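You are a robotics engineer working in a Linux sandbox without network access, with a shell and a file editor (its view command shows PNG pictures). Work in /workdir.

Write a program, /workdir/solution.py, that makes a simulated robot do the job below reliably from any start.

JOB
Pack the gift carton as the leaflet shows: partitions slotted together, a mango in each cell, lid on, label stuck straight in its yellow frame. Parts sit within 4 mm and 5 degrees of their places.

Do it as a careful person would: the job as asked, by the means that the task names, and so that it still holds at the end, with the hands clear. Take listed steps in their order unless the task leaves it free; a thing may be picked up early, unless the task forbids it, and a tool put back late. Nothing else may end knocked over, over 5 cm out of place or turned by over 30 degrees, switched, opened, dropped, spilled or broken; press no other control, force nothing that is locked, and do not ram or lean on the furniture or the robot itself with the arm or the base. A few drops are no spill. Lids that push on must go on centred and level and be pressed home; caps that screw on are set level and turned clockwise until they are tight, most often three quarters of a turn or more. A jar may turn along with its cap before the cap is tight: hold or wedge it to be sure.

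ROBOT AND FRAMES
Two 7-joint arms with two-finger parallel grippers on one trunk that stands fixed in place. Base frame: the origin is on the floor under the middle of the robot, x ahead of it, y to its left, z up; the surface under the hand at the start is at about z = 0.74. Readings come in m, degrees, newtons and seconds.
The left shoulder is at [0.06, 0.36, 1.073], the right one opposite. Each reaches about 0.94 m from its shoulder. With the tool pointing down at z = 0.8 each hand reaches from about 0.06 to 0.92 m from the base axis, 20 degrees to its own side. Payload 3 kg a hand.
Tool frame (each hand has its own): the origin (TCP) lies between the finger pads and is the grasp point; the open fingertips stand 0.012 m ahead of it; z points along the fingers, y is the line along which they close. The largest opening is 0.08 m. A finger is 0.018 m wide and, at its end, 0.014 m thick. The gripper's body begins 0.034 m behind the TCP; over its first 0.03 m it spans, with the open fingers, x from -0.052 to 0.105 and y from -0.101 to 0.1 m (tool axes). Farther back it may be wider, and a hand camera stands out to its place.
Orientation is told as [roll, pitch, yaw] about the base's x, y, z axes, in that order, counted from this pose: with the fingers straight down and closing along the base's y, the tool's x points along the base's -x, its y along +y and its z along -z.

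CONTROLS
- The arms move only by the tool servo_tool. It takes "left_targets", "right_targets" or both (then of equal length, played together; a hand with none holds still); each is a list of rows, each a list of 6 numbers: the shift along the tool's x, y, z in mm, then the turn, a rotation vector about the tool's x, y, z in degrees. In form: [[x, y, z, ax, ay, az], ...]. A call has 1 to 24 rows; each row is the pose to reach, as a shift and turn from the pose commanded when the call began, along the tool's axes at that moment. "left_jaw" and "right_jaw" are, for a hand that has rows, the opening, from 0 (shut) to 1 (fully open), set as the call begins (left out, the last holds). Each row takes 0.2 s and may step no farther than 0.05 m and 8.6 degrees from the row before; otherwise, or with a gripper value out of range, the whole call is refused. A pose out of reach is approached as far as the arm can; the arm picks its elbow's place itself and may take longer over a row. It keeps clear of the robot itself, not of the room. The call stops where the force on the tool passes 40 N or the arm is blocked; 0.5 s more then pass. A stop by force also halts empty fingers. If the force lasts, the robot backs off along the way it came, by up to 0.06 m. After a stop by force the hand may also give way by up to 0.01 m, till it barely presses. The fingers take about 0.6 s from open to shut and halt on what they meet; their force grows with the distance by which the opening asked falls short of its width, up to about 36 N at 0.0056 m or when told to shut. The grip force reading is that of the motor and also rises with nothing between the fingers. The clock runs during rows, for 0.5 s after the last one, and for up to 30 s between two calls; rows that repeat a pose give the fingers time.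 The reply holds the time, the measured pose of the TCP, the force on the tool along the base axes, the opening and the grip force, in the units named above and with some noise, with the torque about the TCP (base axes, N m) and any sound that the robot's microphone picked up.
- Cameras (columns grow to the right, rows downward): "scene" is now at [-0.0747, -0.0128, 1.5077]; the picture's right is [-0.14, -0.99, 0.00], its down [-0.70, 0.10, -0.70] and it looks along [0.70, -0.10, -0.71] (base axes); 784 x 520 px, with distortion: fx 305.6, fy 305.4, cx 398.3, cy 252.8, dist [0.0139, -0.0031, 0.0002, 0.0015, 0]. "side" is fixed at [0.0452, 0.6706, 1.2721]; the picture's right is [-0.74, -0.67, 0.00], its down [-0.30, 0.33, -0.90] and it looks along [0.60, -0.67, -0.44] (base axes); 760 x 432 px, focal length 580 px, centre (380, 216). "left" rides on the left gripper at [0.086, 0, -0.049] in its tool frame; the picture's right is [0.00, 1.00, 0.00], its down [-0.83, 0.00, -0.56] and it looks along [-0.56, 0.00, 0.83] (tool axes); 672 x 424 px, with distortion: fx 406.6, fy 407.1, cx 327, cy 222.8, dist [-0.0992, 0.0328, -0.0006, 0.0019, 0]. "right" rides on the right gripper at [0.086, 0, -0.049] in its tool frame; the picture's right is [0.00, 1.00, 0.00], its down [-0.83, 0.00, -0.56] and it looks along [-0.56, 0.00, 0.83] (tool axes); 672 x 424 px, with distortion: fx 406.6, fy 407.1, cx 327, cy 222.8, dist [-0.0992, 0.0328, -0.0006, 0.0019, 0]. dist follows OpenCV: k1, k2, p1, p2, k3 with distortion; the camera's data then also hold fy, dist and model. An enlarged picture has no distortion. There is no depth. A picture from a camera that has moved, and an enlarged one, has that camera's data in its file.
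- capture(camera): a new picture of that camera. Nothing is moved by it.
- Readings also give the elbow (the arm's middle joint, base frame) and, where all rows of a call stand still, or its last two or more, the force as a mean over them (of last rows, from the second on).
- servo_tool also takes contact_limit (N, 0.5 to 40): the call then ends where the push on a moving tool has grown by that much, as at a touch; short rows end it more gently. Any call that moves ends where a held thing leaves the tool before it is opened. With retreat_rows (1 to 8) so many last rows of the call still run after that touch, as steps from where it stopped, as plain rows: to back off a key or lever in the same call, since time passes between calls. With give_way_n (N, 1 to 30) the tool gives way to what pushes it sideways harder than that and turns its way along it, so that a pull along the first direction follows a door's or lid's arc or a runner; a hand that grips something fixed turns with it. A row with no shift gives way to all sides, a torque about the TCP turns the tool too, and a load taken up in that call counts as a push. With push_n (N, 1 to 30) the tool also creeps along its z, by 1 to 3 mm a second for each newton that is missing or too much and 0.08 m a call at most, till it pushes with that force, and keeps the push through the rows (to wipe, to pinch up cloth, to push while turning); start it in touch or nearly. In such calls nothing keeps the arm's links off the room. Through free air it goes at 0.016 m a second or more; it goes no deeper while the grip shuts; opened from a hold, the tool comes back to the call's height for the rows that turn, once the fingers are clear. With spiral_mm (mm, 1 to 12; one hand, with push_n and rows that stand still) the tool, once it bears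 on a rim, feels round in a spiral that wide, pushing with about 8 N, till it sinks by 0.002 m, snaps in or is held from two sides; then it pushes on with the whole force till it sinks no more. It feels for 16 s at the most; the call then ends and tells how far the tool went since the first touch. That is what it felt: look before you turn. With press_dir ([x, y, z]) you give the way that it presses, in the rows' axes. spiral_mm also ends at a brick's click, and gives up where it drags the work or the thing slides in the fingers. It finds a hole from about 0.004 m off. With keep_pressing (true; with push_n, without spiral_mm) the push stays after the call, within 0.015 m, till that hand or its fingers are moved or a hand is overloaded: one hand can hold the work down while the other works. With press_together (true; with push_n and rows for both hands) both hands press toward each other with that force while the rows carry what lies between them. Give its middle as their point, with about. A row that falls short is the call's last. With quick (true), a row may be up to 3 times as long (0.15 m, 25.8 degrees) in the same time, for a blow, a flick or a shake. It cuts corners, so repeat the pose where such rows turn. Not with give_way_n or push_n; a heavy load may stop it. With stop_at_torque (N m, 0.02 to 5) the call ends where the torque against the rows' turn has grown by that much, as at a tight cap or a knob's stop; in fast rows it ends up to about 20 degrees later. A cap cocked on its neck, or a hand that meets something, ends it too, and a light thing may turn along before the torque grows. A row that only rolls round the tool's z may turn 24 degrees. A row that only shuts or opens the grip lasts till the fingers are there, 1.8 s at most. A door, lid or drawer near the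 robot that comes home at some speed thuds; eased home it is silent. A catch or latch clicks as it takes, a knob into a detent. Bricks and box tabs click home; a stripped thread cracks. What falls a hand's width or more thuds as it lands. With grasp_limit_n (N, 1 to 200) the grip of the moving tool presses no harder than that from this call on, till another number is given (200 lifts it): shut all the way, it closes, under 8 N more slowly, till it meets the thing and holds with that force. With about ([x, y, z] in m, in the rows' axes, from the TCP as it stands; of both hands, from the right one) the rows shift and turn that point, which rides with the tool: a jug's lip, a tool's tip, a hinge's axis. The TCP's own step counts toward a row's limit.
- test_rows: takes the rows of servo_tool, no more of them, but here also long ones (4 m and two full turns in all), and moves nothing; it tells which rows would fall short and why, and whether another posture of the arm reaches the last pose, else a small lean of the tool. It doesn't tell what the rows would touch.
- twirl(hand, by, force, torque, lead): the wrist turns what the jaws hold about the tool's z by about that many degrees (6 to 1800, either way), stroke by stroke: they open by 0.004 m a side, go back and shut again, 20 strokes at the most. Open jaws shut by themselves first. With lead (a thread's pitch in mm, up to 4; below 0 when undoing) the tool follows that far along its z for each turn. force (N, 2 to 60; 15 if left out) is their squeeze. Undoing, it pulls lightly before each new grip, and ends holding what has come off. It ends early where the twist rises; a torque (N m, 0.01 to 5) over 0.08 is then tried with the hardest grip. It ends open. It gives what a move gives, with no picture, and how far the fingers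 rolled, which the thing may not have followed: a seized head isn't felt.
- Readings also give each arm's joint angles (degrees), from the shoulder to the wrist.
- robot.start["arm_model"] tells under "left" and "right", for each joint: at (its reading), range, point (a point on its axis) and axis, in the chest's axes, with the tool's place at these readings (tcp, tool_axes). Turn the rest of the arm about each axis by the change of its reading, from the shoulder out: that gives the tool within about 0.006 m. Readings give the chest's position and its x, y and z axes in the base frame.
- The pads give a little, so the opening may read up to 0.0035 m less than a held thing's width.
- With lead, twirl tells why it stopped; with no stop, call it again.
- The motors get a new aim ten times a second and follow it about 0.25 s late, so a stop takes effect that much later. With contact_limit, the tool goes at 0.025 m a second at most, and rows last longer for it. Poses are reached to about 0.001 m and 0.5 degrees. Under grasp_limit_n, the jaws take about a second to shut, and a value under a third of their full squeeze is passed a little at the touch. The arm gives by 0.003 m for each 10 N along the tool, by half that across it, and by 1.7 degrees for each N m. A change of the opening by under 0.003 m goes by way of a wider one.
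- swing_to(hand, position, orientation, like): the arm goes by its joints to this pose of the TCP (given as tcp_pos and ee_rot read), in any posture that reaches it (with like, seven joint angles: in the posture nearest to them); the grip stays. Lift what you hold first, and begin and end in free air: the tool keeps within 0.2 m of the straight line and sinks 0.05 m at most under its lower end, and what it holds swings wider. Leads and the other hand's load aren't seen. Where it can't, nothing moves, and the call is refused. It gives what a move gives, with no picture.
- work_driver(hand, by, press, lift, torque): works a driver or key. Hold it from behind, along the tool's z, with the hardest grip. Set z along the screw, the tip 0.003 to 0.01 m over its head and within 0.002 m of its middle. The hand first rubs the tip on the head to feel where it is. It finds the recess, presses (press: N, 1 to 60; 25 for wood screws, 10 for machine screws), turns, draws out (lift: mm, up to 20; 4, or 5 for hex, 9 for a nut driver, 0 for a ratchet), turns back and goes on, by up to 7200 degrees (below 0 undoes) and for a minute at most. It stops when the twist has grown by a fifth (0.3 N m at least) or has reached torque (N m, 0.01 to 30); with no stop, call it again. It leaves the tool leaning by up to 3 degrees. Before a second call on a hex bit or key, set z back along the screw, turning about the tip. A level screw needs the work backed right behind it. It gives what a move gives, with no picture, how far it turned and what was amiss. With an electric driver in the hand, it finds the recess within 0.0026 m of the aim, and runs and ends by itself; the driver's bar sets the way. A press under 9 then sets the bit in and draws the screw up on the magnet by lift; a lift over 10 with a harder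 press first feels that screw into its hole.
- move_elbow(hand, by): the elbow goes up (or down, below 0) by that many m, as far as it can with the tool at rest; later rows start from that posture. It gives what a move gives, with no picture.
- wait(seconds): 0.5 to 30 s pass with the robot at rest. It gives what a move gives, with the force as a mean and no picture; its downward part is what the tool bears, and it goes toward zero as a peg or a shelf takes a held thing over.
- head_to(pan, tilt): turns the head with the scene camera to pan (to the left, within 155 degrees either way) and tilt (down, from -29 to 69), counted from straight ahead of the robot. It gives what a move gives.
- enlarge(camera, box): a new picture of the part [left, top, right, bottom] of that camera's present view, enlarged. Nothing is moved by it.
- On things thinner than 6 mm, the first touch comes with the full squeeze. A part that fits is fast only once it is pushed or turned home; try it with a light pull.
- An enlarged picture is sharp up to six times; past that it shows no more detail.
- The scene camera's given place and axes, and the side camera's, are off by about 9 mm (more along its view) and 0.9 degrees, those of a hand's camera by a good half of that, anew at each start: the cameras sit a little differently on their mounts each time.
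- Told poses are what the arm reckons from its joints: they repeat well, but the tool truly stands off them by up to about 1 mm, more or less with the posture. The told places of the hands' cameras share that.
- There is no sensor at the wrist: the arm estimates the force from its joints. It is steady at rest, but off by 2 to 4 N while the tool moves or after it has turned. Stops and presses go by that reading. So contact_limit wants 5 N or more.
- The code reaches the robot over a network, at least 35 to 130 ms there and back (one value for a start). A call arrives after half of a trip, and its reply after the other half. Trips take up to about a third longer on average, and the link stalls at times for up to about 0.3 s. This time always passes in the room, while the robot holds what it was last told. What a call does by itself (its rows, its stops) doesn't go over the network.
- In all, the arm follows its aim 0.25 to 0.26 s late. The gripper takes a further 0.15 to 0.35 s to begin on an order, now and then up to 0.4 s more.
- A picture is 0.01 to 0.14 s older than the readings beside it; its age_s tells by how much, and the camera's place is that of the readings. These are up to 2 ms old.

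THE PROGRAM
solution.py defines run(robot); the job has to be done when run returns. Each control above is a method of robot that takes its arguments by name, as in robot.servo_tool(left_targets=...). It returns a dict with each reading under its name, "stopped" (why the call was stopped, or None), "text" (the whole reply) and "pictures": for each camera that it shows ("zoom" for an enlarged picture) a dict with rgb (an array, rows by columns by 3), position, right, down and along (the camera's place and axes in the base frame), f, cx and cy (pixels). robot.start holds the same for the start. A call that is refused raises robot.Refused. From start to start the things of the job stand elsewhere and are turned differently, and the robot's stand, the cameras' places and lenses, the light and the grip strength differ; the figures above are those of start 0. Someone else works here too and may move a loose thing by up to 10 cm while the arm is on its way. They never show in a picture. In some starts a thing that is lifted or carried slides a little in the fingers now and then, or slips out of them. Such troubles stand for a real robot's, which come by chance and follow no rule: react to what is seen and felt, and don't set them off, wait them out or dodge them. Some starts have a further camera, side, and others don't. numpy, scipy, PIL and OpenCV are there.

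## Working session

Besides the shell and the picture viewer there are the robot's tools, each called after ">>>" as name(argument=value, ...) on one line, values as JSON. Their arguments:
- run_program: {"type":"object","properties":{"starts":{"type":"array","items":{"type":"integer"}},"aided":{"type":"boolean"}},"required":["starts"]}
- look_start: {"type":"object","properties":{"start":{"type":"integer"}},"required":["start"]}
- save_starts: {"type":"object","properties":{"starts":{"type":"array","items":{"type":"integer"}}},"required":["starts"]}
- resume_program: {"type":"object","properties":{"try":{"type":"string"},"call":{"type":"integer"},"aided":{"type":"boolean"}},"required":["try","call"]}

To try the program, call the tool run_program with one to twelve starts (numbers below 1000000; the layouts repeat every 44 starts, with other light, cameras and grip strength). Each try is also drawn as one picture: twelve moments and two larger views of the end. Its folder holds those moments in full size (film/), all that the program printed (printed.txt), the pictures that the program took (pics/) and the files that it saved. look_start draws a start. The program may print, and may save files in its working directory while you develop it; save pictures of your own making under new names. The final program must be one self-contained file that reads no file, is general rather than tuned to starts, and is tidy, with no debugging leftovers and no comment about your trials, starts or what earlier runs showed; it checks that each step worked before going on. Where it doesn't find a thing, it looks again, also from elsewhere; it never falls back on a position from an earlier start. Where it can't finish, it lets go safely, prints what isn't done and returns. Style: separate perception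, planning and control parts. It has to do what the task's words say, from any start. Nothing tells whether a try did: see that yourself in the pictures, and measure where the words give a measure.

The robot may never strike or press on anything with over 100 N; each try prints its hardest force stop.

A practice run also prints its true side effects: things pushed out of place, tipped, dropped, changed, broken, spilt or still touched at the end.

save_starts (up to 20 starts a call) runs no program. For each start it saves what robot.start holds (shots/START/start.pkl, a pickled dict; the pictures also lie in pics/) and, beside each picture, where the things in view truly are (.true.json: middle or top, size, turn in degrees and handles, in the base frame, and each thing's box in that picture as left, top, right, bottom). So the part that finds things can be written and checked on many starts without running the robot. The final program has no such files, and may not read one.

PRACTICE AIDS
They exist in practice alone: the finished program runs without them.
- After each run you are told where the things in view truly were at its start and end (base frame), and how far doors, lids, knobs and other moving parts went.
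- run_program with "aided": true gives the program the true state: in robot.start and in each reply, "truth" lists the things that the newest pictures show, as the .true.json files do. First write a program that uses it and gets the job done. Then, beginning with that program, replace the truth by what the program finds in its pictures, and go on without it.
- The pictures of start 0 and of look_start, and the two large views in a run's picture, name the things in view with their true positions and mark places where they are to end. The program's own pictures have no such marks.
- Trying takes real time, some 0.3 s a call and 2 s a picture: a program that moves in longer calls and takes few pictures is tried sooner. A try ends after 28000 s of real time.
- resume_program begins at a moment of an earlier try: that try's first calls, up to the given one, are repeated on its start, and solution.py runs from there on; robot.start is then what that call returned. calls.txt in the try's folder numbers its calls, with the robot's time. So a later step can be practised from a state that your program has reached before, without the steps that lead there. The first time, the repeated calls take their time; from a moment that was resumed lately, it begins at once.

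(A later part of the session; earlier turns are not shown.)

```bash
cd /workdir; python3 -c "
import json,glob,pickle
for s in range(40):
    T={}
    L=[]
    for f in glob.glob(f'shots/{s}/pics/*.true.json'):
        for t in json.load(open(f))['things']:
            k=(t['name'],tuple(t['centre']))
            T[k]=t
    st=pickle.load(open(f'shots/{s}/start.pkl','rb'))
    print('---',s,st['left_tcp_pos'],st['right_tcp_pos'],st['chest position'],st['head pan, tilt'],list(st['pictures']))
    for k,t in sorted(T.items()):
        if s<6 or t['name'] in('gift carton','carton lid','class label','gift carton board'):
            print('   ',t['name'],t['centre'],t['size'],t['yaw'],t['tilt'],t['foot_top_z'])
" | cut -c1-170 | head -330
```

```text
--- 0 [0.5377, 0.4333, 1.036] [0.5956, -0.1431, 1.0555] [-0.0, 0.0001, 1.0731] [-8.2, 45.2] ['scene', 'right', 'left', 'side']
    carton lid [0.562, -0.425, 0.774] [0.246, 0.261, 0.053] -175.0 2 [0.74, 0.807]
    class label [0.797, -0.36, 0.808] [0.07, 0.044, 0.0] -90.0 0 [0.808, 0.809]
    folded orange t-shirt [0.638, 0.563, 0.75] [0.286, 0.372, 0.02] -91.0 0 [0.74, 0.76]
    folded orange t-shirt [0.644, 0.557, 0.769] [0.286, 0.372, 0.02] -89.0 0 [0.76, 0.779]
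    gift carton [0.645, -0.06, 0.779] [0.237, 0.252, 0.062] -90.0 0 [0.748, 0.81]
    gift carton board [0.645, -0.06, 0.774] [0.9, 0.36, 0.068] -90.0 0 [0.74, 0.808]
    gift carton leaflet [0.935, -0.06, 0.873] [0.42, 0.193, 0.265] -90.0 0 [0.74, 1.005]
    gift mango [0.535, 0.245, 0.773] [0.098, 0.055, 0.052] 2.0 16 [0.739, 0.806]
    gift mango [0.536, 0.344, 0.773] [0.098, 0.055, 0.052] 175.0 16 [0.739, 0.806]
    gift mango [0.65, 0.252, 0.772] [0.098, 0.055, 0.052] -4.0 7 [0.741, 0.804]
    gift mango [0.653, 0.335, 0.773] [0.098, 0.055, 0.052] 1.0 16 [0.739, 0.806]
    gift mango [0.77, 0.335, 0.773] [0.098, 0.055, 0.052] -4.0 16 [0.739, 0.806]
    gift mango [0.771, 0.254, 0.773] [0.098, 0.055, 0.052] -178.0 16 [0.739, 0.806]
    one-slot partition [0.645, 0.14, 0.774] [0.229, 0.003, 0.052] 0.0 0 [0.748, 0.8]
    one-slot partition [0.645, 0.175, 0.774] [0.229, 0.003, 0.052] 0.0 0 [0.748, 0.8]
    two-slot partition [0.645, 0.105, 0.774] [0.244, 0.003, 0.052] 0.0 0 [0.748, 0.8]
--- 1 [0.4666, 0.2911, 1.097] [0.5431, -0.0987, 1.0682] [0.0001, -0.0001, 1.0731] [-10.6, 47.1] ['scene', 'right', 'left', 'side']
    carton lid [0.569, -0.405, 0.774] [0.246, 0.261, 0.053] -30.0 0 [0.748, 0.801]
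    class label [0.797, -0.36, 0.808] [0.07, 0.044, 0.0] -90.0 0 [0.808, 0.809]
    gift carton [0.645, -0.06, 0.779] [0.237, 0.252, 0.062] -90.0 0 [0.748, 0.81]
    gift carton board [0.645, -0.06, 0.774] [0.9, 0.36, 0.068] -90.0 0 [0.74, 0.808]
    gift mango [0.535, 0.245, 0.773] [0.098, 0.055, 0.052] 2.0 16 [0.739, 0.806]
    gift mango [0.536, 0.344, 0.773] [0.098, 0.055, 0.052] 175.0 16 [0.739, 0.806]
    gift mango [0.65, 0.252, 0.772] [0.098, 0.055, 0.052] -4.0 7 [0.741, 0.804]
    gift mango [0.653, 0.335, 0.773] [0.098, 0.055, 0.052] 1.0 16 [0.739, 0.806]
    gift mango [0.77, 0.336, 0.773] [0.098, 0.055, 0.052] -4.0 16 [0.739, 0.806]
    gift mango [0.771, 0.255, 0.773] [0.098, 0.055, 0.052] -178.0 16 [0.739, 0.806]
    one-slot partition [0.645, 0.14, 0.774] [0.229, 0.003, 0.052] 0.0 0 [0.748, 0.8]
    one-slot partition [0.645, 0.175, 0.774] [0.229, 0.003, 0.052] 0.0 0 [0.748, 0.8]
    two-slot partition [0.645, 0.105, 0.774] [0.244, 0.003, 0.052] 0.0 0 [0.748, 0.8]
--- 2 [0.5184, 0.4044, 1.0209] [0.5785, -0.0997, 1.1025] [0.0001, 0.0, 1.073] [-5.5, 47.5] ['scene', 'right', 'left', 'side']
    carton lid [0.555, -0.381, 0.774] [0.246, 0.261, 0.053] -34.0 0 [0.748, 0.801]
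    class label [0.797, -0.36, 0.808] [0.07, 0.044, 0.0] -90.0 0 [0.808, 0.809]
    folded orange t-shirt [0.638, 0.563, 0.75] [0.286, 0.372, 0.02] -91.0 0 [0.74, 0.76]
    folded orange t-shirt [0.644, 0.557, 0.769] [0.286, 0.372, 0.02] -89.0 0 [0.76, 0.779]
    gift carton [0.645, -0.06, 0.779] [0.237, 0.252, 0.062] -90.0 0 [0.748, 0.81]
    gift carton board [0.645, -0.06, 0.774] [0.9, 0.36, 0.068] -90.0 0 [0.74, 0.808]
    gift carton leaflet [0.935, -0.06, 0.873] [0.42, 0.193, 0.265] -90.0 0 [0.74, 1.005]
    gift mango [0.535, 0.245, 0.773] [0.098, 0.055, 0.052] 2.0 16 [0.739, 0.806]
    gift mango [0.536, 0.344, 0.773] [0.098, 0.055, 0.052] 175.0 16 [0.739, 0.806]
    gift mango [0.65, 0.252, 0.772] [0.098, 0.055, 0.052] -4.0 7 [0.741, 0.804]
    gift mango [0.653, 0.335, 0.773] [0.098, 0.055, 0.052] 1.0 16 [0.739, 0.806]
    gift mango [0.77, 0.335, 0.773] [0.098, 0.055, 0.052] -4.0 16 [0.739, 0.806]
    gift mango [0.771, 0.254, 0.773] [0.098, 0.055, 0.052] -178.0 16 [0.739, 0.806]
    one-slot partition [0.645, 0.14, 0.774] [0.229, 0.003, 0.052] 0.0 0 [0.748, 0.8]
    one-slot partition [0.645, 0.175, 0.774] [0.229, 0.003, 0.052] 0.0 0 [0.748, 0.8]
    two-slot partition [0.645, 0.105, 0.774] [0.244, 0.003, 0.052] 0.0 0 [0.748, 0.8]
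--- 3 [0.4958, 0.3319, 0.9947] [0.669, -0.1334, 1.0454] [-0.0001, 0.0001, 1.0729] [-11.5, 47.5] ['scene', 'right', 'left', 'side']
    carton lid [0.507, -0.421, 0.774] [0.246, 0.261, 0.053] 140.0 0 [0.748, 0.801]
    class label [0.797, -0.41, 0.808] [0.07, 0.044, 0.0] -90.0 0 [0.808, 0.809]
    folded orange t-shirt [0.637, 0.513, 0.75] [0.286, 0.372, 0.02] -91.0 0 [0.74, 0.76]
    folded orange t-shirt [0.643, 0.508, 0.769] [0.286, 0.372, 0.02] -89.0 0 [0.76, 0.779]
    gift carton [0.645, -0.11, 0.779] [0.237, 0.252, 0.062] -90.0 0 [0.748, 0.81]
    gift carton board [0.645, -0.11, 0.774] [0.9, 0.36, 0.068] -90.0 0 [0.74, 0.808]
    gift carton leaflet [0.941, -0.111, 0.873] [0.42, 0.193, 0.265] -91.0 0 [0.74, 1.005]
    gift mango [0.434, 0.058, 0.765] [0.098, 0.055, 0.052] 133.0 10 [0.732, 0.797]
    gift mango [0.535, 0.195, 0.773] [0.098, 0.055, 0.052] 2.0 16 [0.739, 0.806]
    gift mango [0.536, 0.294, 0.773] [0.098, 0.055, 0.052] 175.0 16 [0.739, 0.806]
    gift mango [0.653, 0.285, 0.773] [0.098, 0.055, 0.052] 1.0 16 [0.739, 0.806]
    gift mango [0.77, 0.286, 0.773] [0.098, 0.055, 0.052] -4.0 16 [0.739, 0.806]
    gift mango [0.771, 0.205, 0.773] [0.098, 0.055, 0.052] -178.0 16 [0.739, 0.806]
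    one-slot partition [0.645, 0.09, 0.774] [0.229, 0.003, 0.052] 0.0 0 [0.748, 0.8]
    one-slot partition [0.645, 0.125, 0.774] [0.229, 0.003, 0.052] 0.0 0 [0.748, 0.8]
    two-slot partition [0.645, 0.055, 0.774] [0.244, 0.003, 0.052] 0.0 0 [0.748, 0.8]
--- 4 [0.5423, 0.4161, 1.039] [0.6392, -0.1787, 1.1001] [0.0, -0.0001, 1.0731] [-8.8, 46.3] ['scene', 'right', 'left', 'side']
    carton lid [0.622, -0.453, 0.774] [0.246, 0.261, 0.053] 136.0 0 [0.748, 0.801]
    class label [0.797, -0.36, 0.808] [0.07, 0.044, 0.0] -90.0 0 [0.808, 0.809]
    folded orange t-shirt [0.638, 0.563, 0.75] [0.286, 0.372, 0.02] -91.0 0 [0.74, 0.76]
    folded orange t-shirt [0.644, 0.557, 0.769] [0.286, 0.372, 0.02] -89.0 0 [0.76, 0.779]
    gift carton [0.645, -0.06, 0.779] [0.237, 0.252, 0.062] -90.0 0 [0.748, 0.81]
    gift carton board [0.645, -0.06, 0.774] [0.9, 0.36, 0.068] -90.0 0 [0.74, 0.808]
    gift carton leaflet [0.947, -0.057, 0.873] [0.42, 0.193, 0.265] -90.0 0 [0.74, 1.005]
    gift mango [0.535, 0.245, 0.773] [0.098, 0.055, 0.052] 2.0 16 [0.739, 0.806]
    gift mango [0.536, 0.344, 0.773] [0.098, 0.055, 0.052] 175.0 16 [0.739, 0.806]
    gift mango [0.65, 0.252, 0.772] [0.098, 0.055, 0.052] -4.0 7 [0.741, 0.804]
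    gift mango [0.653, 0.335, 0.773] [0.098, 0.055, 0.052] 1.0 16 [0.739, 0.806]
    gift mango [0.77, 0.335, 0.773] [0.098, 0.055, 0.052] -4.0 16 [0.739, 0.806]
    gift mango [0.771, 0.254, 0.773] [0.098, 0.055, 0.052] -178.0 16 [0.739, 0.806]
    one-slot partition [0.645, 0.14, 0.774] [0.229, 0.003, 0.052] 0.0 0 [0.748, 0.8]
    one-slot partition [0.645, 0.175, 0.774] [0.229, 0.003, 0.052] 0.0 0 [0.748, 0.8]
    two-slot partition [0.645, 0.105, 0.774] [0.244, 0.003, 0.052] 0.0 0 [0.748, 0.8]
--- 5 [0.5909, 0.3416, 1.0174] [0.6462, -0.2453, 1.0862] [-0.0, 0.0001, 1.0733] [-12.2, 45.0] ['scene', 'right', 'left', 'side']
    carton lid [0.557, -0.424, 0.774] [0.246, 0.261, 0.053] -99.0 0 [0.748, 0.801]
    class label [0.847, -0.41, 0.808] [0.07, 0.044, 0.0] -90.0 0 [0.808, 0.809]
    folded orange t-shirt [0.688, 0.513, 0.75] [0.286, 0.372, 0.02] -91.0 0 [0.74, 0.76]
    folded orange t-shirt [0.694, 0.507, 0.769] [0.286, 0.372, 0.02] -89.0 0 [0.76, 0.779]
    gift carton [0.695, -0.11, 0.779] [0.237, 0.252, 0.062] -90.0 0 [0.748, 0.81]
    gift carton board [0.695, -0.11, 0.774] [0.9, 0.36, 0.068] -90.0 0 [0.74, 0.808]
    gift mango [0.585, 0.195, 0.773] [0.098, 0.055, 0.052] 2.0 16 [0.739, 0.806]
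    gift mango [0.586, 0.294, 0.773] [0.098, 0.055, 0.052] 175.0 16 [0.739, 0.806]
    gift mango [0.7, 0.202, 0.772] [0.098, 0.055, 0.052] -4.0 7 [0.741, 0.804]
    gift mango [0.703, 0.285, 0.773] [0.098, 0.055, 0.052] 1.0 16 [0.739, 0.806]
    gift mango [0.82, 0.285, 0.773] [0.098, 0.055, 0.052] -4.0 16 [0.739, 0.806]
    gift mango [0.821, 0.204, 0.773] [0.098, 0.055, 0.052] -178.0 16 [0.739, 0.806]
    one-slot partition [0.695, 0.09, 0.774] [0.229, 0.003, 0.052] 0.0 0 [0.748, 0.8]
    one-slot partition [0.695, 0.125, 0.774] [0.229, 0.003, 0.052] 0.0 0 [0.748, 0.8]
    two-slot partition [0.695, 0.055, 0.774] [0.244, 0.003, 0.052] 0.0 0 [0.748, 0.8]
--- 6 [0.5199, 0.4026, 1.0358] [0.6557, -0.1846, 1.0161] [-0.0, 0.0001, 1.0732] [-6.5, 48.5] ['scene', 'right', 'left', 'side']
    carton lid [0.515, -0.408, 0.774] [0.246, 0.261, 0.053] 43.0 3 [0.74, 0.807]
    class label [0.797, -0.36, 0.808] [0.07, 0.044, 0.0] -90.0 0 [0.808, 0.809]
    gift carton [0.645, -0.06, 0.779] [0.237, 0.252, 0.062] -90.0 0 [0.748, 0.81]
    gift carton board [0.645, -0.06, 0.774] [0.9, 0.36, 0.068] -90.0 0 [0.74, 0.808]
--- 7 [0.5224, 0.3608, 0.9952] [0.5225, -0.0914, 1.0164] [-0.0, 0.0002, 1.073] [-2.9, 45.4] ['scene', 'right', 'left', 'side']
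    carton lid [0.565, -0.349, 0.773] [0.246, 0.261, 0.053] 180.0 2 [0.74, 0.806]
    class label [0.847, -0.31, 0.808] [0.07, 0.044, 0.0] -90.0 0 [0.808, 0.809]
    gift carton [0.695, -0.01, 0.779] [0.237, 0.252, 0.062] -90.0 0 [0.748, 0.81]
    gift carton board [0.695, -0.01, 0.774] [0.9, 0.36, 0.068] -90.0 0 [0.74, 0.808]
--- 8 [0.5202, 0.3665, 1.0613] [0.6567, -0.2112, 1.0704] [-0.0001, -0.0002, 1.0729] [-8.3, 46.3] ['scene', 'right', 'left', 'side']
    carton lid [0.604, -0.381, 0.774] [0.246, 0.261, 0.053] 157.0 0 [0.748, 0.801]
    class label [0.797, -0.36, 0.808] [0.07, 0.044, 0.0] -90.0 0 [0.808, 0.809]
    gift carton [0.645, -0.06, 0.779] [0.237, 0.252, 0.062] -90.0 0 [0.748, 0.81]
    gift carton board [0.645, -0.06, 0.774] [0.9, 0.36, 0.068] -90.0 0 [0.74, 0.808]
--- 9 [0.463, 0.3396, 1.0641] [0.6751, -0.1542, 1.0435] [0.0001, -0.0001, 1.0729] [-8.5, 47.1] ['scene', 'right', 'left', 'side']
    carton lid [0.536, -0.399, 0.774] [0.246, 0.261, 0.053] -112.0 0 [0.748, 0.801]
    class label [0.797, -0.36, 0.808] [0.07, 0.044, 0.0] -90.0 0 [0.808, 0.809]
    gift carton [0.645, -0.06, 0.779] [0.237, 0.252, 0.062] -90.0 0 [0.748, 0.81]
    gift carton board [0.645, -0.06, 0.774] [0.9, 0.36, 0.068] -90.0 0 [0.74, 0.808]
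--- 10 [0.5148, 0.2565, 1.0829] [0.5339, -0.1849, 1.0891] [0.0001, 0.0001, 1.073] [-7.9, 44.0] ['scene', 'right', 'left', 'side']
    carton lid [0.636, -0.444, 0.774] [0.246, 0.261, 0.053] -100.0 0 [0.748, 0.801]
    class label [0.847, -0.41, 0.808] [0.07, 0.044, 0.0] -90.0 0 [0.808, 0.809]
    gift carton [0.695, -0.11, 0.779] [0.237, 0.252, 0.062] -90.0 0 [0.748, 0.81]
    gift carton board [0.695, -0.11, 0.774] [0.9, 0.36, 0.068] -90.0 0 [0.74, 0.808]
--- 11 [0.4584, 0.2587, 1.0533] [0.4806, -0.0651, 1.0336] [-0.0, 0.0, 1.0729] [-10.2, 45.4] ['scene', 'right', 'left', 'side']
    carton lid [0.551, -0.432, 0.774] [0.246, 0.261, 0.053] -28.0 3 [0.74, 0.808]
    class label [0.797, -0.36, 0.808] [0.07, 0.044, 0.0] -90.0 0 [0.808, 0.809]
    gift carton [0.645, -0.06, 0.779] [0.237, 0.252, 0.062] -90.0 0 [0.748, 0.81]
    gift carton board [0.645, -0.06, 0.774] [0.9, 0.36, 0.068] -90.0 0 [0.74, 0.808]
--- 12 [0.563, 0.3902, 1.0778] [0.4083, -0.0419, 1.0596] [-0.0, -0.0001, 1.0731] [-8.3, 44.9] ['scene', 'right', 'left', 'side']
    carton lid [0.582, -0.379, 0.773] [0.246, 0.261, 0.053] 57.0 2 [0.74, 0.806]
    class label [0.847, -0.31, 0.808] [0.07, 0.044, 0.0] -90.0 0 [0.808, 0.809]
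    gift carton [0.695, -0.01, 0.779] [0.237, 0.252, 0.062] -90.0 0 [0.748, 0.81]
    gift carton board [0.695, -0.01, 0.774] [0.9, 0.36, 0.068] -90.0 0 [0.74, 0.808]
--- 13 [0.4315, 0.3287, 1.0651] [0.6444, -0.1573, 0.9958] [0.0001, -0.0002, 1.073] [-6.6, 46.3] ['scene', 'right', 'left', 'side']
    carton lid [0.533, -0.363, 0.774] [0.246, 0.261, 0.053] -78.0 0 [0.748, 0.801]
    class label [0.797, -0.36, 0.808] [0.07, 0.044, 0.0] -90.0 0 [0.808, 0.809]
    gift carton [0.645, -0.06, 0.779] [0.237, 0.252, 0.062] -90.0 0 [0.748, 0.81]
    gift carton board [0.645, -0.06, 0.774] [0.9, 0.36, 0.068] -90.0 0 [0.74, 0.808]
--- 14 [0.5094, 0.4328, 1.0249] [0.4084, -0.0423, 1.0511] [0.0, -0.0001, 1.0731] [-2.3, 45.8] ['scene', 'right', 'left', 'side']
    carton lid [0.64, -0.338, 0.774] [0.246, 0.261, 0.053] -3.0 0 [0.748, 0.801]
    class label [0.797, -0.26, 0.808] [0.07, 0.044, 0.0] -90.0 0 [0.808, 0.809]
    gift carton [0.645, 0.04, 0.779] [0.237, 0.252, 0.062] -90.0 0 [0.748, 0.81]
    gift carton board [0.645, 0.04, 0.774] [0.9, 0.36, 0.068] -90.0 0 [0.74, 0.808]
--- 15 [0.5493, 0.2676, 1.0091] [0.5452, -0.2028, 1.0835] [-0.0001, -0.0, 1.0731] [-15.9, 46.8] ['scene', 'right', 'left', 'side']
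    carton lid [0.596, -0.505, 0.774] [0.246, 0.261, 0.053] -101.0 0 [0.748, 0.801]
    class label [0.797, -0.46, 0.808] [0.07, 0.044, 0.0] -90.0 0 [0.808, 0.809]
    gift carton [0.645, -0.16, 0.779] [0.237, 0.252, 0.062] -90.0 0 [0.748, 0.81]
    gift carton board [0.645, -0.16, 0.774] [0.9, 0.36, 0.068] -90.0 0 [0.74, 0.808]
--- 16 [0.5884, 0.352, 1.0668] [0.4065, -0.0567, 1.1033] [-0.0, 0.0, 1.073] [-1.0, 46.0] ['scene', 'right', 'left', 'side']
    carton lid [0.648, -0.332, 0.774] [0.246, 0.261, 0.053] 111.0 0 [0.748, 0.801]
    class label [0.847, -0.31, 0.808] [0.07, 0.044, 0.0] -90.0 0 [0.808, 0.809]
    gift carton [0.695, -0.01, 0.779] [0.237, 0.252, 0.062] -90.0 0 [0.748, 0.81]
--- 17 [0.5672, 0.2365, 1.0593] [0.5165, -0.2528, 1.0573] [0.0001, 0.0002, 1.073] [-14.4, 46.6] ['scene', 'right', 'left', 'side']
    carton lid [0.519, -0.509, 0.773] [0.246, 0.261, 0.053] -119.0 2 [0.74, 0.806]
    class label [0.797, -0.46, 0.808] [0.07, 0.044, 0.0] -90.0 0 [0.808, 0.809]
    gift carton [0.645, -0.16, 0.779] [0.237, 0.252, 0.062] -90.0 0 [0.748, 0.81]
    gift carton board [0.645, -0.16, 0.774] [0.9, 0.36, 0.068] -90.0 0 [0.74, 0.808]
--- 18 [0.458, 0.3882, 1.0825] [0.409, -0.0349, 1.063] [0.0001, 0.0, 1.073] [3.3, 45.4] ['scene', 'right', 'left', 'side']
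    carton lid [0.681, -0.311, 0.774] [0.246, 0.261, 0.053] 91.0 0 [0.748, 0.801]
    class label [0.847, -0.31, 0.808] [0.07, 0.044, 0.0] -90.0 0 [0.808, 0.809]
    gift carton [0.695, -0.01, 0.779] [0.237, 0.252, 0.062] -90.0 0 [0.748, 0.81]
    gift carton board [0.695, -0.01, 0.774] [0.9, 0.36, 0.068] -90.0 0 [0.74, 0.808]
--- 19 [0.5031, 0.3994, 1.0418] [0.4086, -0.0392, 1.0712] [-0.0001, -0.0, 1.0732] [0.6, 49.7] ['scene', 'right', 'left', 'side']
    carton lid [0.555, -0.313, 0.774] [0.246, 0.261, 0.053] -158.0 0 [0.748, 0.801]
    class label [0.797, -0.31, 0.808] [0.07, 0.044, 0.0] -90.0 0 [0.808, 0.809]
    gift carton [0.645, -0.01, 0.779] [0.237, 0.252, 0.062] -90.0 0 [0.748, 0.81]
    gift carton board [0.645, -0.01, 0.774] [0.9, 0.36, 0.068] -90.0 0 [0.74, 0.808]
--- 20 [0.538, 0.3221, 1.0937] [0.48, -0.0748, 1.0073] [-0.0002, 0.0001, 1.073] [-5.1, 45.4] ['scene', 'right', 'left', 'side']
    carton lid [0.541, -0.376, 0.774] [0.246, 0.261, 0.053] -179.0 0 [0.748, 0.801]
    class label [0.797, -0.36, 0.808] [0.07, 0.044, 0.0] -90.0 0 [0.808, 0.809]
    gift carton [0.645, -0.06, 0.779] [0.237, 0.252, 0.062] -90.0 0 [0.748, 0.81]
    gift carton board [0.645, -0.06, 0.774] [0.9, 0.36, 0.068] -90.0 0 [0.74, 0.808]
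--- 21 [0.5032, 0.2615, 1.0829] [0.6578, -0.1444, 0.9972] [0.0, -0.0, 1.0731] [-7.9, 46.0] ['scene', 'right', 'left', 'side']
    carton lid [0.567, -0.373, 0.774] [0.246, 0.261, 0.053] -131.0 0 [0.748, 0.801]
    class label [0.847, -0.36, 0.808] [0.07, 0.044, 0.0] -90.0 0 [0.808, 0.809]
    gift carton [0.695, -0.06, 0.779] [0.237, 0.252, 0.062] -90.0 0 [0.748, 0.81]
    gift carton board [0.695, -0.06, 0.774] [0.9, 0.36, 0.068] -90.0 0 [0.74, 0.808]
--- 22 [0.5256, 0.4055, 1.0768] [0.4055, -0.0644, 1.0629] [-0.0002, 0.0, 1.073] [-3.6, 45.5] ['scene', 'right', 'left', 'side']
    carton lid [0.59, -0.33, 0.774] [0.246, 0.261, 0.053] 135.0 0 [0.748, 0.801]
    class label [0.847, -0.31, 0.808] [0.07, 0.044, 0.0] -90.0 0 [0.808, 0.809]
    gift carton [0.695, -0.01, 0.779] [0.237, 0.252, 0.062] -90.0 0 [0.748, 0.81]
    gift carton board [0.695, -0.01, 0.774] [0.9, 0.36, 0.068] -90.0 0 [0.74, 0.808]
--- 23 [0.5017, 0.2374, 1.0039] [0.5657, -0.1439, 1.0267] [-0.0001, -0.0001, 1.0731] [-13.2, 46.0] ['scene', 'right', 'left', 'side']
    carton lid [0.611, -0.441, 0.774] [0.246, 0.261, 0.053] 130.0 0 [0.748, 0.801]
    class label [0.847, -0.41, 0.808] [0.07, 0.044, 0.0] -90.0 0 [0.808, 0.809]
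    gift carton [0.695, -0.11, 0.779] [0.237, 0.252, 0.062] -90.0 0 [0.748, 0.81]
    gift carton board [0.695, -0.11, 0.774] [0.9, 0.36, 0.068] -90.0 0 [0.74, 0.808]
--- 24 [0.4289, 0.3873, 1.0798] [0.4821, -0.055, 1.0309] [0.0, 0.0001, 1.073] [2.1, 46.2] ['scene', 'right', 'left', 'side']
    carton lid [0.603, -0.346, 0.773] [0.246, 0.261, 0.053] -87.0 2 [0.74, 0.806]
    class label [0.847, -0.26, 0.808] [0.07, 0.044, 0.0] -90.0 0 [0.808, 0.809]
    gift carton [0.695, 0.04, 0.779] [0.237, 0.252, 0.062] -90.0 0 [0.748, 0.81]
    gift carton board [0.695, 0.04, 0.774] [0.9, 0.36, 0.068] -90.0 0 [0.74, 0.808]
--- 25 [0.5461, 0.2532, 1.0166] [0.5487, -0.1491, 1.0372] [0.0001, 0.0001, 1.073] [-12.0, 45.2] ['scene', 'right', 'left', 'side']
    carton lid [0.58, -0.505, 0.774] [0.246, 0.261, 0.053] -17.0 0 [0.748, 0.801]
    class label [0.797, -0.41, 0.808] [0.07, 0.044, 0.0] -90.0 0 [0.808, 0.809]
    gift carton [0.645, -0.11, 0.779] [0.237, 0.252, 0.062] -90.0 0 [0.748, 0.81]
    gift carton board [0.645, -0.11, 0.774] [0.9, 0.36, 0.068] -90.0 0 [0.74, 0.808]
--- 26 [0.5747, 0.333, 1.0297] [0.6279, -0.1719, 1.0181] [0.0001, 0.0, 1.0728] [-14.4, 38.8] ['scene', 'right', 'left', 'side']
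    carton lid [0.568, -0.407, 0.774] [0.246, 0.261, 0.053] -128.0 2 [0.74, 0.807]
    class label [0.847, -0.36, 0.808] [0.07, 0.044, 0.0] -90.0 0 [0.808, 0.809]
    gift carton [0.695, -0.06, 0.779] [0.237, 0.252, 0.062] -90.0 0 [0.748, 0.81]
    gift carton board [0.695, -0.06, 0.774] [0.9, 0.36, 0.068] -90.0 0 [0.74, 0.808]
--- 27 [0.5077, 0.2856, 1.0635] [0.407, -0.0561, 1.0505] [-0.0002, 0.0, 1.0729] [-9.5, 47.0] ['scene', 'right', 'left', 'side']
    carton lid [0.6, -0.426, 0.774] [0.246, 0.261, 0.053] 63.0 0 [0.748, 0.801]
    class label [0.797, -0.36, 0.808] [0.07, 0.044, 0.0] -90.0 0 [0.808, 0.809]
    gift carton [0.645, -0.06, 0.779] [0.237, 0.252, 0.062] -90.0 0 [0.748, 0.81]
    gift carton board [0.645, -0.06, 0.774] [0.9, 0.36, 0.068] -90.0 0 [0.74, 0.808]
--- 28 [0.5076, 0.2384, 1.0469] [0.5789, -0.1884, 1.0574] [-0.0, 0.0001, 1.0728] [-7.0, 46.7] ['scene', 'right', 'left', 'side']
    carton lid [0.574, -0.428, 0.774] [0.246, 0.261, 0.053] 61.0 0 [0.748, 0.801]
    class label [0.797, -0.41, 0.808] [0.07, 0.044, 0.0] -90.0 0 [0.808, 0.809]
    gift carton [0.645, -0.11, 0.779] [0.237, 0.252, 0.062] -90.0 0 [0.748, 0.81]
    gift carton board [0.645, -0.11, 0.774] [0.9, 0.36, 0.068] -90.0 0 [0.74, 0.808]
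--- 29 [0.5087, 0.4525, 1.1035] [0.4793, -0.0755, 1.0175] [-0.0001, 0.0, 1.0732] [-1.0, 45.1] ['scene', 'right', 'left', 'side']
    carton lid [0.635, -0.283, 0.774] [0.246, 0.261, 0.053] 89.0 0 [0.748, 0.801]
    class label [0.847, -0.26, 0.808] [0.07, 0.044, 0.0] -90.0 0 [0.808, 0.809]
    gift carton [0.695, 0.04, 0.779] [0.237, 0.252, 0.062] -90.0 0 [0.748, 0.81]
    gift carton board [0.695, 0.04, 0.774] [0.9, 0.36, 0.068] -90.0 0 [0.74, 0.808]
--- 30 [0.5598, 0.3505, 1.0296] [0.6263, -0.1608, 0.9962] [-0.0001, 0.0001, 1.0729] [-7.7, 44.2] ['scene', 'right', 'left', 'side']
    carton lid [0.637, -0.456, 0.774] [0.246, 0.261, 0.053] 10.0 0 [0.748, 0.801]
    class label [0.847, -0.41, 0.808] [0.07, 0.044, 0.0] -90.0 0 [0.808, 0.809]
    gift carton [0.695, -0.11, 0.779] [0.237, 0.252, 0.062] -90.0 0 [0.748, 0.81]
    gift carton board [0.695, -0.11, 0.774] [0.9, 0.36, 0.068] -90.0 0 [0.74, 0.808]
--- 31 [0.4393, 0.2668, 1.0754] [0.4075, -0.0518, 1.0495] [-0.0001, 0.0, 1.0732] [-7.5, 48.1] ['scene', 'right', 'left', 'side']
    carton lid [0.587, -0.442, 0.774] [0.246, 0.261, 0.053] 23.0 0 [0.748, 0.801]
    class label [0.797, -0.36, 0.808] [0.07, 0.044, 0.0] -90.0 0 [0.808, 0.809]
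    gift carton [0.645, -0.06, 0.779] [0.237, 0.252, 0.062] -90.0 0 [0.748, 0.81]
    gift carton board [0.645, -0.06, 0.774] [0.9, 0.36, 0.068] -90.0 0 [0.74, 0.808]
--- 32 [0.4775, 0.3332, 1.0844] [0.4793, -0.0745, 1.0453] [-0.0, -0.0001, 1.0731] [-5.5, 46.3] ['scene', 'right', 'left', 'side']
    carton lid [0.601, -0.436, 0.774] [0.246, 0.261, 0.053] 109.0 0 [0.748, 0.801]
    class label [0.797, -0.36, 0.808] [0.07, 0.044, 0.0] -90.0 0 [0.808, 0.809]
    gift carton [0.645, -0.06, 0.779] [0.237, 0.252, 0.062] -90.0 0 [0.748, 0.81]
    gift carton board [0.645, -0.06, 0.774] [0.9, 0.36, 0.068] -90.0 0 [0.74, 0.808]
--- 33 [0.574, 0.2207, 1.055] [0.5447, -0.2254, 1.0006] [0.0001, -0.0001, 1.0729] [-15.2, 47.9] ['scene', 'right', 'left', 'side']
    carton lid [0.589, -0.532, 0.774] [0.246, 0.261, 0.053] -96.0 0 [0.748, 0.801]
    class label [0.797, -0.46, 0.808] [0.07, 0.044, 0.0] -90.0 0 [0.808, 0.809]
    gift carton [0.645, -0.16, 0.779] [0.237, 0.252, 0.062] -90.0 0 [0.748, 0.81]
    gift carton board [0.645, -0.16, 0.774] [0.9, 0.36, 0.068] -90.0 0 [0.74, 0.808]
--- 34 [0.5, 0.3196, 1.0756] [0.4785, -0.08, 1.0487] [0.0001, 0.0001, 1.073] [-9.9, 46.3] ['scene', 'right', 'left', 'side']
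    carton lid [0.564, -0.446, 0.773] [0.246, 0.261, 0.053] 22.0 2 [0.74, 0.807]
    class label [0.797, -0.36, 0.808] [0.07, 0.044, 0.0] -90.0 0 [0.808, 0.809]
    gift carton [0.645, -0.06, 0.779] [0.237, 0.252, 0.062] -90.0 0 [0.748, 0.81]
    gift carton board [0.645, -0.06, 0.774] [0.9, 0.36, 0.068] -90.0 0 [0.74, 0.808]
--- 35 [0.4502, 0.3092, 1.0562] [0.5172, -0.1579, 1.074] [-0.0001, -0.0001, 1.073] [-7.3, 46.9] ['scene', 'right', 'left', 'side']
    carton lid [0.544, -0.424, 0.773] [0.246, 0.261, 0.053] 9.0 2 [0.74, 0.807]
    class label [0.797, -0.36, 0.808] [0.07, 0.044, 0.0] -90.0 0 [0.808, 0.809]
    gift carton [0.645, -0.06, 0.779] [0.237, 0.252, 0.062] -90.0 0 [0.748, 0.81]
    gift carton board [0.645, -0.06, 0.774] [0.9, 0.36, 0.068] -90.0 0 [0.74, 0.808]
--- 36 [0.4591, 0.4139, 1.0619] [0.4081, -0.0442, 1.0611] [-0.0, -0.0, 1.0731] [-2.2, 46.6] ['scene', 'right', 'left', 'side']
    carton lid [0.631, -0.346, 0.774] [0.246, 0.261, 0.053] -87.0 0 [0.748, 0.801]
    class label [0.797, -0.26, 0.808] [0.07, 0.044, 0.0] -90.0 0 [0.808, 0.809]
    gift carton [0.645, 0.04, 0.779] [0.237, 0.252, 0.062] -90.0 0 [0.748, 0.81]
    gift carton board [0.645, 0.04, 0.774] [0.9, 0.36, 0.068] -90.0 0 [0.74, 0.808]
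--- 37 [0.4974, 0.3708, 1.0623] [0.6585, -0.0335, 1.075] [0.0, -0.0, 1.073] [4.0, 48.5] ['scene', 'right', 'left', 'side']
    carton lid [0.591, -0.316, 0.774] [0.246, 0.261, 0.053] -177.0 0 [0.748, 0.801]
    class label [0.797, -0.26, 0.808] [0.07, 0.044, 0.0] -90.0 0 [0.808, 0.809]
    gift carton [0.645, 0.04, 0.779] [0.237, 0.252, 0.062] -90.0 0 [0.748, 0.81]
    gift carton board [0.645, 0.04, 0.774] [0.9, 0.36, 0.068] -90.0 0 [0.74, 0.808]
--- 38 [0.5698, 0.3768, 1.0476] [0.5141, -0.1103, 1.0405] [0.0, 0.0001, 1.0731] [-10.5, 46.2] ['scene', 'right', 'left', 'side']
    carton lid [0.525, -0.401, 0.774] [0.246, 0.261, 0.053] 111.0 0 [0.748, 0.801]
    class label [0.797, -0.36, 0.808] [0.07, 0.044, 0.0] -90.0 0 [0.808, 0.809]
    gift carton [0.645, -0.06, 0.779] [0.237, 0.252, 0.062] -90.0 0 [0.748, 0.81]
    gift carton board [0.645, -0.06, 0.774] [0.9, 0.36, 0.068] -90.0 0 [0.74, 0.808]
--- 39 [0.4567, 0.2899, 1.0813] [0.5561, -0.0959, 1.0213] [0.0, -0.0001, 1.0729] [-6.9, 44.1] ['scene', 'right', 'left', 'side']
    carton lid [0.617, -0.338, 0.774] [0.246, 0.261, 0.053] 144.0 0 [0.748, 0.801]
    class label [0.847, -0.31, 0.808] [0.07, 0.044, 0.0] -90.0 0 [0.808, 0.809]
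    gift carton [0.695, -0.01, 0.779] [0.237, 0.252, 0.062] -90.0 0 [0.748, 0.81]
    gift carton board [0.695, -0.01, 0.774] [0.9, 0.36, 0.068] -90.0 0 [0.74, 0.808]
```

```bash
cd /workdir; python3 -c "
import json,glob,pickle
import numpy as np
for s in range(40):
    T={}
    for f in glob.glob(f'shots/{s}/pics/*.true.json'):
        for t in json.load(open(f))['things']:
            k=(t['name'],tuple(t['centre']))
            T[k]=t
    c=[t for t in T.values() if t['name']=='gift carton'][0]['centre']
    base=[(-.11,.305),(-.109,.404),(.005,.312),(.008,.395),(.125,.395),(.126,.314)]
    out=[]
    n=0
    for k,t in sorted(T.items()):
        d=np.round(np.array(t['centre'])-c,3)
        if t['name']=='gift mango':
            n+=1
            if min(np.hypot(d[0]-b[0],d[1]-b[1]) for b in base)>.004: out.append(('mango',d.tolist(),t['yaw'],t['tilt']))
        elif 'partition' in t['name']:
            if abs(d[0])>.001 or t['yaw']!=0: out.append((t['name'],d.tolist(),t['yaw']))
        elif t['name'] not in('gift carton','carton lid','class label','gift carton board','gift carton leaflet','folded orange t-shirt'): out.append((t['name'],t['centre']))
    print(s,n,out)
"
cat > mont.py <<'E'
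import sys,cv2,numpy as np
def mont(files,out,cols=3,scale=1.0,crop=None):
    ims=[]
    for f in files:
        im=cv2.imread(f) if isinstance(f,str) else f
        if crop: im=im[crop[1]:crop[3],crop[0]:crop[2]]
        ims.append(cv2.resize(im,None,fx=scale,fy=scale,interpolation=cv2.INTER_AREA if scale<1 else cv2.INTER_CUBIC))
    h=max(i.shape[0] for i in ims);w=max(i.shape[1] for i in ims)
    rows=(len(ims)+cols-1)//cols
    M=np.zeros((rows*h,cols*w,3),np.uint8)
    for k,i in enumerate(ims): M[k//cols*h:k//cols*h+i.shape[0],k%cols*w:k%cols*w+i.shape[1]]=i
    cv2.imwrite(out,M)
if __name__=='__main__':
    mont(sys.argv[4:],sys.argv[1],int(sys.argv[2]),float(sys.argv[3]))
E
python3 -c "
from mont import mont
mont([f'shots/{s}/pics/000_scene.png' for s in range(1,13)],'/tmp/m.png',3,1.0,(130,80,660,380))"
```

```text
0 6 []
1 6 []
2 6 []
3 6 [('mango', [-0.211, 0.168, -0.014], 133.0, 10)]
4 6 []
5 6 []
6 6 []
7 6 []
8 6 []
9 6 []
10 6 []
11 6 [('mango', [0.271, 0.321, -0.014], -88.0, 16)]
12 6 []
13 6 []
14 6 []
15 6 []
16 6 [('mango', [-0.208, 0.162, -0.012], 173.0, 4)]
17 6 []
18 6 []
19 6 []
20 6 []
21 6 []
22 6 []
23 6 [('mango', [-0.212, 0.081, -0.014], -69.0, 16)]
24 6 []
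25 6 []
26 6 []
27 6 []
28 6 []
29 6 []
30 6 []
31 6 [('mango', [-0.207, 0.164, -0.014], 133.0, 16)]
32 6 []
33 6 [('mango', [-0.209, 0.17, -0.014], 113.0, 16)]
34 6 []
35 6 []
36 6 []
37 6 []
38 6 []
39 6 []
```

View /tmp/m.png

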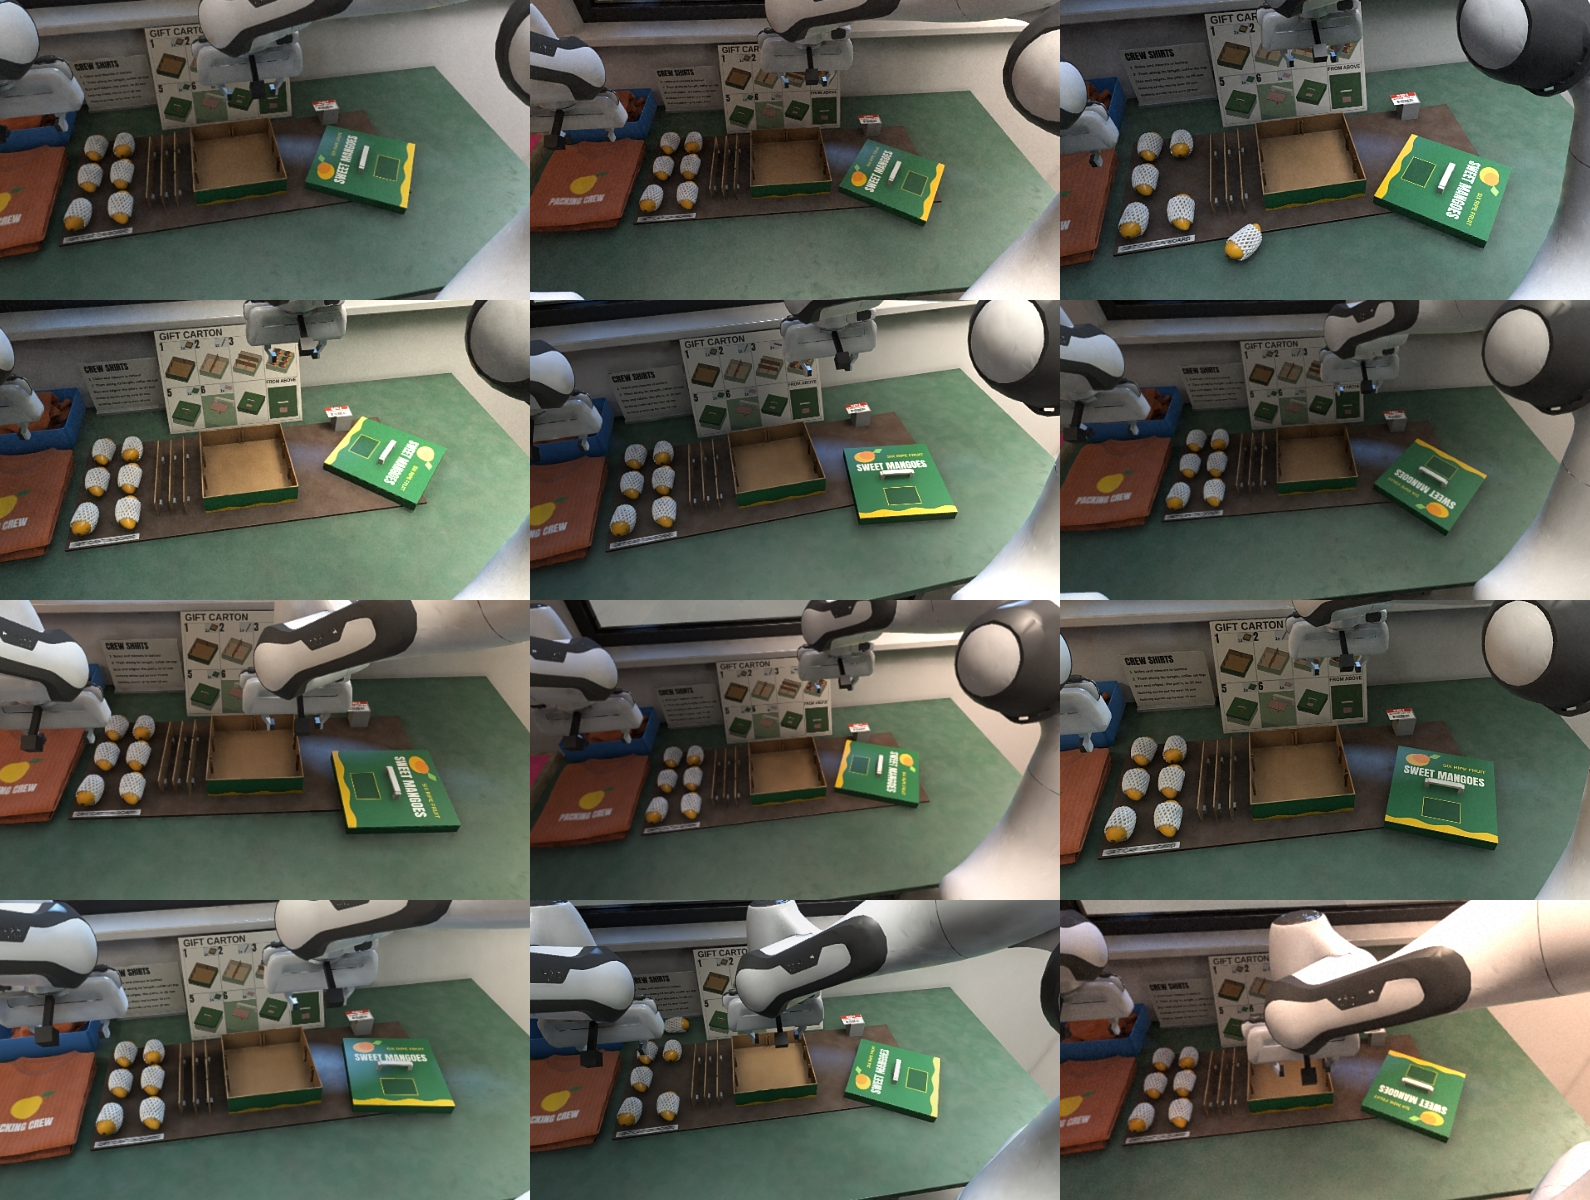

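```bash
mkdir -p /workdir/dev; cd /workdir; cat > dev/base.py <<'E'
import math, pickle
import numpy as np, cv2
from scipy.spatial.transform import Rotation as Rot
R0=np.diag([-1.,1.,-1.])
def rpy(r=0,p=0,y=0): return Rot.from_euler('xyz',[r,p,y],degrees=True).as_matrix()@R0
class Arm:
    def __init__(s,robot,side):
        s.robot=robot; s.side=side; s.read(robot.start); s.p=s.mp.copy(); s.R=s.mR.copy()
    def read(s,r):
        s.r=r; s.mp=np.array(r[s.side+'_tcp_pos']); s.mR=rpy(*r[s.side+'_ee_rot'])
        s.F=np.array(r[s.side+'_ft_force']); s.w=r[s.side+'_gripper_width']
    def rows(s,p,R,step=.04,astep=8):
        d=s.R.T@(np.array(p)-s.p); rv=Rot.from_matrix(s.R.T@R).as_rotvec(degrees=True)
        n=max(1,math.ceil(np.linalg.norm(d)/step),math.ceil(np.linalg.norm(rv)/astep))
        return [[*(d*1000*k/n).tolist(),*(rv*k/n).tolist()] for k in range(1,n+1)]
    def go(s,p,R=None,step=.04,jaw=None,**kw):
        R=s.R if R is None else R
        while True:
            rows=s.rows(p,R,step); part=rows[:24]
            if jaw is not None: kw[s.side+'_jaw']=jaw
            r=s.robot.servo_tool(**{s.side+'_targets':part},**kw); s.read(r)
            l=np.array(part[-1]); s.p=s.p+s.R@l[:3]/1000; s.R=s.R@Rot.from_rotvec(l[3:],degrees=True).as_matrix()
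            if r['stopped']: s.p=s.mp.copy(); s.R=s.mR.copy(); return r
            if len(rows)<=24: return r
def brief(r): return {k:v for k,v in r.items() if k not in('pictures','truth','text','arm_model')}
E
cat > dev/e1.py <<'E'
def run(robot):
    L=Arm(robot,'left'); Rr=Arm(robot,'right')
    r=Rr.go([0.45,-0.5,1.05]); print(r['text']); print(r.keys(), r['pictures'].keys())
    r=L.go([0.45,0.5,1.05]); print(r['text'])
    r=robot.capture(camera='scene'); print(r['text'])
    r=robot.enlarge(camera='scene',box=[300,130,440,230]); print(r['text']); print({k:(v.shape if k=='rgb' else v) for k,v in r['pictures']['zoom'].items()})
    robot.enlarge(camera='scene',box=[290,200,430,300])
    robot.enlarge(camera='scene',box=[420,180,560,300])
    Rr.go([0.70,-0.06,1.02],rpy(0,-25,0)); robot.capture(camera='right')
    robot.enlarge(camera='right',box=[100,100,340,300])
    robot.enlarge(camera='right',box=[320,100,560,300])
    Rr.go([0.74,-0.06,1.0],rpy(0,0,0)); robot.capture(camera='right')
    Rr.go([0.76,-0.36,0.88],rpy(0,0,0)); robot.capture(camera='right')
    Rr.go([0.56,-0.42,0.95],rpy(0,0,0)); robot.capture(camera='right')
    Rr.go([0.45,-0.5,1.05])
    L.go([0.645,0.2,0.95],rpy(0,0,-90)); robot.capture(camera='left')
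    L.go([0.645,0.14,0.87],rpy(0,0,-90)); robot.capture(camera='left')
    L.go([0.6,0.14,0.9],rpy(0,0,0)); robot.capture(camera='left')
E
cat dev/base.py dev/e1.py > solution.py
```

```text
(no output)
```

>>> run_program(starts=[0], aided=true)

```text
start 0: the program ran to its end; ended at 24 s after 23 calls; force stops 0; side effects: none; picture: runs/003_start0/film.png
truly, at the start (base frame, m): two-slot partition middle [0.645, 0.105, 0.774], turned 0.0 degrees; one-slot partition middle [0.645, 0.14, 0.774], turned 0.0 degrees; one-slot partition middle [0.645, 0.175, 0.774], turned 0.0 degrees; gift mango middle [0.535, 0.245, 0.773], turned 2.0 degrees; gift mango middle [0.536, 0.344, 0.773], turned 175.0 degrees; gift mango middle [0.65, 0.252, 0.772], turned -4.0 degrees; gift mango middle [0.653, 0.335, 0.773], turned 1.0 degrees; gift mango middle [0.771, 0.254, 0.773], turned -178.0 degrees; gift mango middle [0.77, 0.335, 0.773], turned -4.0 degrees; carton lid middle [0.562, -0.425, 0.774], turned -175.0 degrees; class label middle [0.797, -0.36, 0.808], turned -90.0 degrees; gift carton middle [0.645, -0.06, 0.779], turned -90.0 degrees; folded orange t-shirt middle [0.644, 0.557, 0.769], turned -89.0 degrees; gift carton board middle [0.645, -0.06, 0.774], turned -90.0 degrees; folded orange t-shirt middle [0.638, 0.563, 0.75], turned -91.0 degrees; gift carton leaflet middle [0.935, -0.06, 0.873], turned -90.0 degrees
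truly, at the end (base frame, m): two-slot partition middle [0.645, 0.105, 0.774], turned 0.0 degrees; one-slot partition middle [0.645, 0.14, 0.774], turned 0.0 degrees; one-slot partition middle [0.645, 0.175, 0.774], turned 0.0 degrees; gift mango middle [0.535, 0.245, 0.773], turned 2.0 degrees; gift mango middle [0.536, 0.344, 0.773], turned 175.0 degrees; gift mango middle [0.65, 0.252, 0.772], turned -4.0 degrees; gift mango middle [0.653, 0.335, 0.773], turned 1.0 degrees; gift mango middle [0.771, 0.254, 0.773], turned -178.0 degrees; gift mango middle [0.77, 0.335, 0.773], turned -4.0 degrees; carton lid middle [0.562, -0.425, 0.774], turned -175.0 degrees; class label middle [0.797, -0.36, 0.808], turned -90.0 degrees; gift carton middle [0.645, -0.06, 0.779], turned -90.0 degrees; gift carton board middle [0.645, -0.06, 0.774], turned -90.0 degrees; gift carton leaflet middle [0.935, -0.06, 0.873], turned -90.0 degrees; folded orange t-shirt middle [0.644, 0.557, 0.769], turned -89.0 degrees; folded orange t-shirt middle [0.638, 0.563, 0.75], turned -91.0 degrees
t: 2.7
left_tcp_pos: [0.5378, 0.4334, 1.0359]
left_ee_rot: [-0.1, 0.0, 0.0]
left_ft_force: [0.0, -1.0, -1.5]
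left_torque: [0.06, -0.1, 0.06]
left_gripper_width: 0.08
left_grasp_force: 0.0
left_joint angles: [-9.2, -8.6, 0.4, 134.0, 0.1, 54.7, -8.9]
left_elbow: [0.094, 0.365, 1.398]
right_tcp_pos: [0.4493, -0.5, 1.0501]
right_ee_rot: [0.2, -0.1, 0.0]
right_ft_force: [-0.6, 0.6, -1.2]
right_torque: [-0.14, -0.05, -0.21]
right_gripper_width: 0.08
right_grasp_force: 0.0
right_joint angles: [-2.4, -22.9, -16.7, 144.8, -7.4, 57.4, -13.9]
right_elbow: [0.009, -0.3821, 1.395]
right joints allow a turn about the tool's z of: [140.0, -240.0]
chest position: [0.0001, 0.0002, 1.0731]
chest axes: [[1.0, -0.0001, -0.0001], [0.0001, 1.0, -0.0001], [0.0001, 0.0001, 1.0]]
head pan, tilt: [-8.2, 45.2]
dict_keys(['stopped', 'text', 't', 'left_tcp_pos', 'left_ee_rot', 'left_ft_force', 'left_torque', 'left_gripper_width', 'left_grasp_force', 'left_joint angles', 'left_elbow', 'right_tcp_pos', 'right_ee_rot', 'right_ft_force', 'right_torque', 'right_gripper_width', 'right_grasp_force', 'right_joint angles', 'right_elbow', "right joints allow a turn about the tool's z of", 'chest position', 'chest axes', 'head pan, tilt', 'truth', 'pictures']) dict_keys([])
t: 3.9
left_tcp_pos: [0.4495, 0.4993, 1.0497]
left_ee_rot: [-0.2, -0.2, -0.1]
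left_ft_force: [0.8, 0.1, -1.2]
left_torque: [0.0, -0.17, 0.14]
left_gripper_width: 0.08
left_grasp_force: 0.0
left_joint angles: [-13.8, -22.1, -5.8, 145.0, -2.3, 56.9, -17.9]
left_elbow: [0.016, 0.358, 1.3971]
right_tcp_pos: [0.4499, -0.4998, 1.0499]
right_ee_rot: [0.0, 0.0, 0.0]
right_ft_force: [0.1, -0.4, -1.6]
right_torque: [-0.13, 0.05, -0.1]
right_gripper_width: 0.08
right_grasp_force: 0.0
right_joint angles: [-2.4, -22.8, -16.6, 144.7, -7.5, 57.4, -13.7]
right_elbow: [0.01, -0.382, 1.3951]
left joints allow a turn about the tool's z of: [230.0, -180.0]
chest position: [0.0002, 0.0, 1.0731]
chest axes: [[1.0, 0.0001, -0.0002], [-0.0001, 1.0, 0.0001], [0.0002, -0.0001, 1.0]]
head pan, tilt: [-8.2, 45.2]
taken
5.21 times; it has an f, cx and cy of its own
{'position': array([-0.0749, -0.0127,  1.5077]), 'right': array([-1.424e-01, -9.898e-01,  1.000e-04]), 'down': array([-0.702 ,  0.1009, -0.705 ]), 'along': array([ 0.6978, -0.1005, -0.7092]), 'f': 1592.7, 'cx': 539.5, 'cy': 639.3, 'age_s': 0.13, 'rgb': (521, 784, 3)}
```

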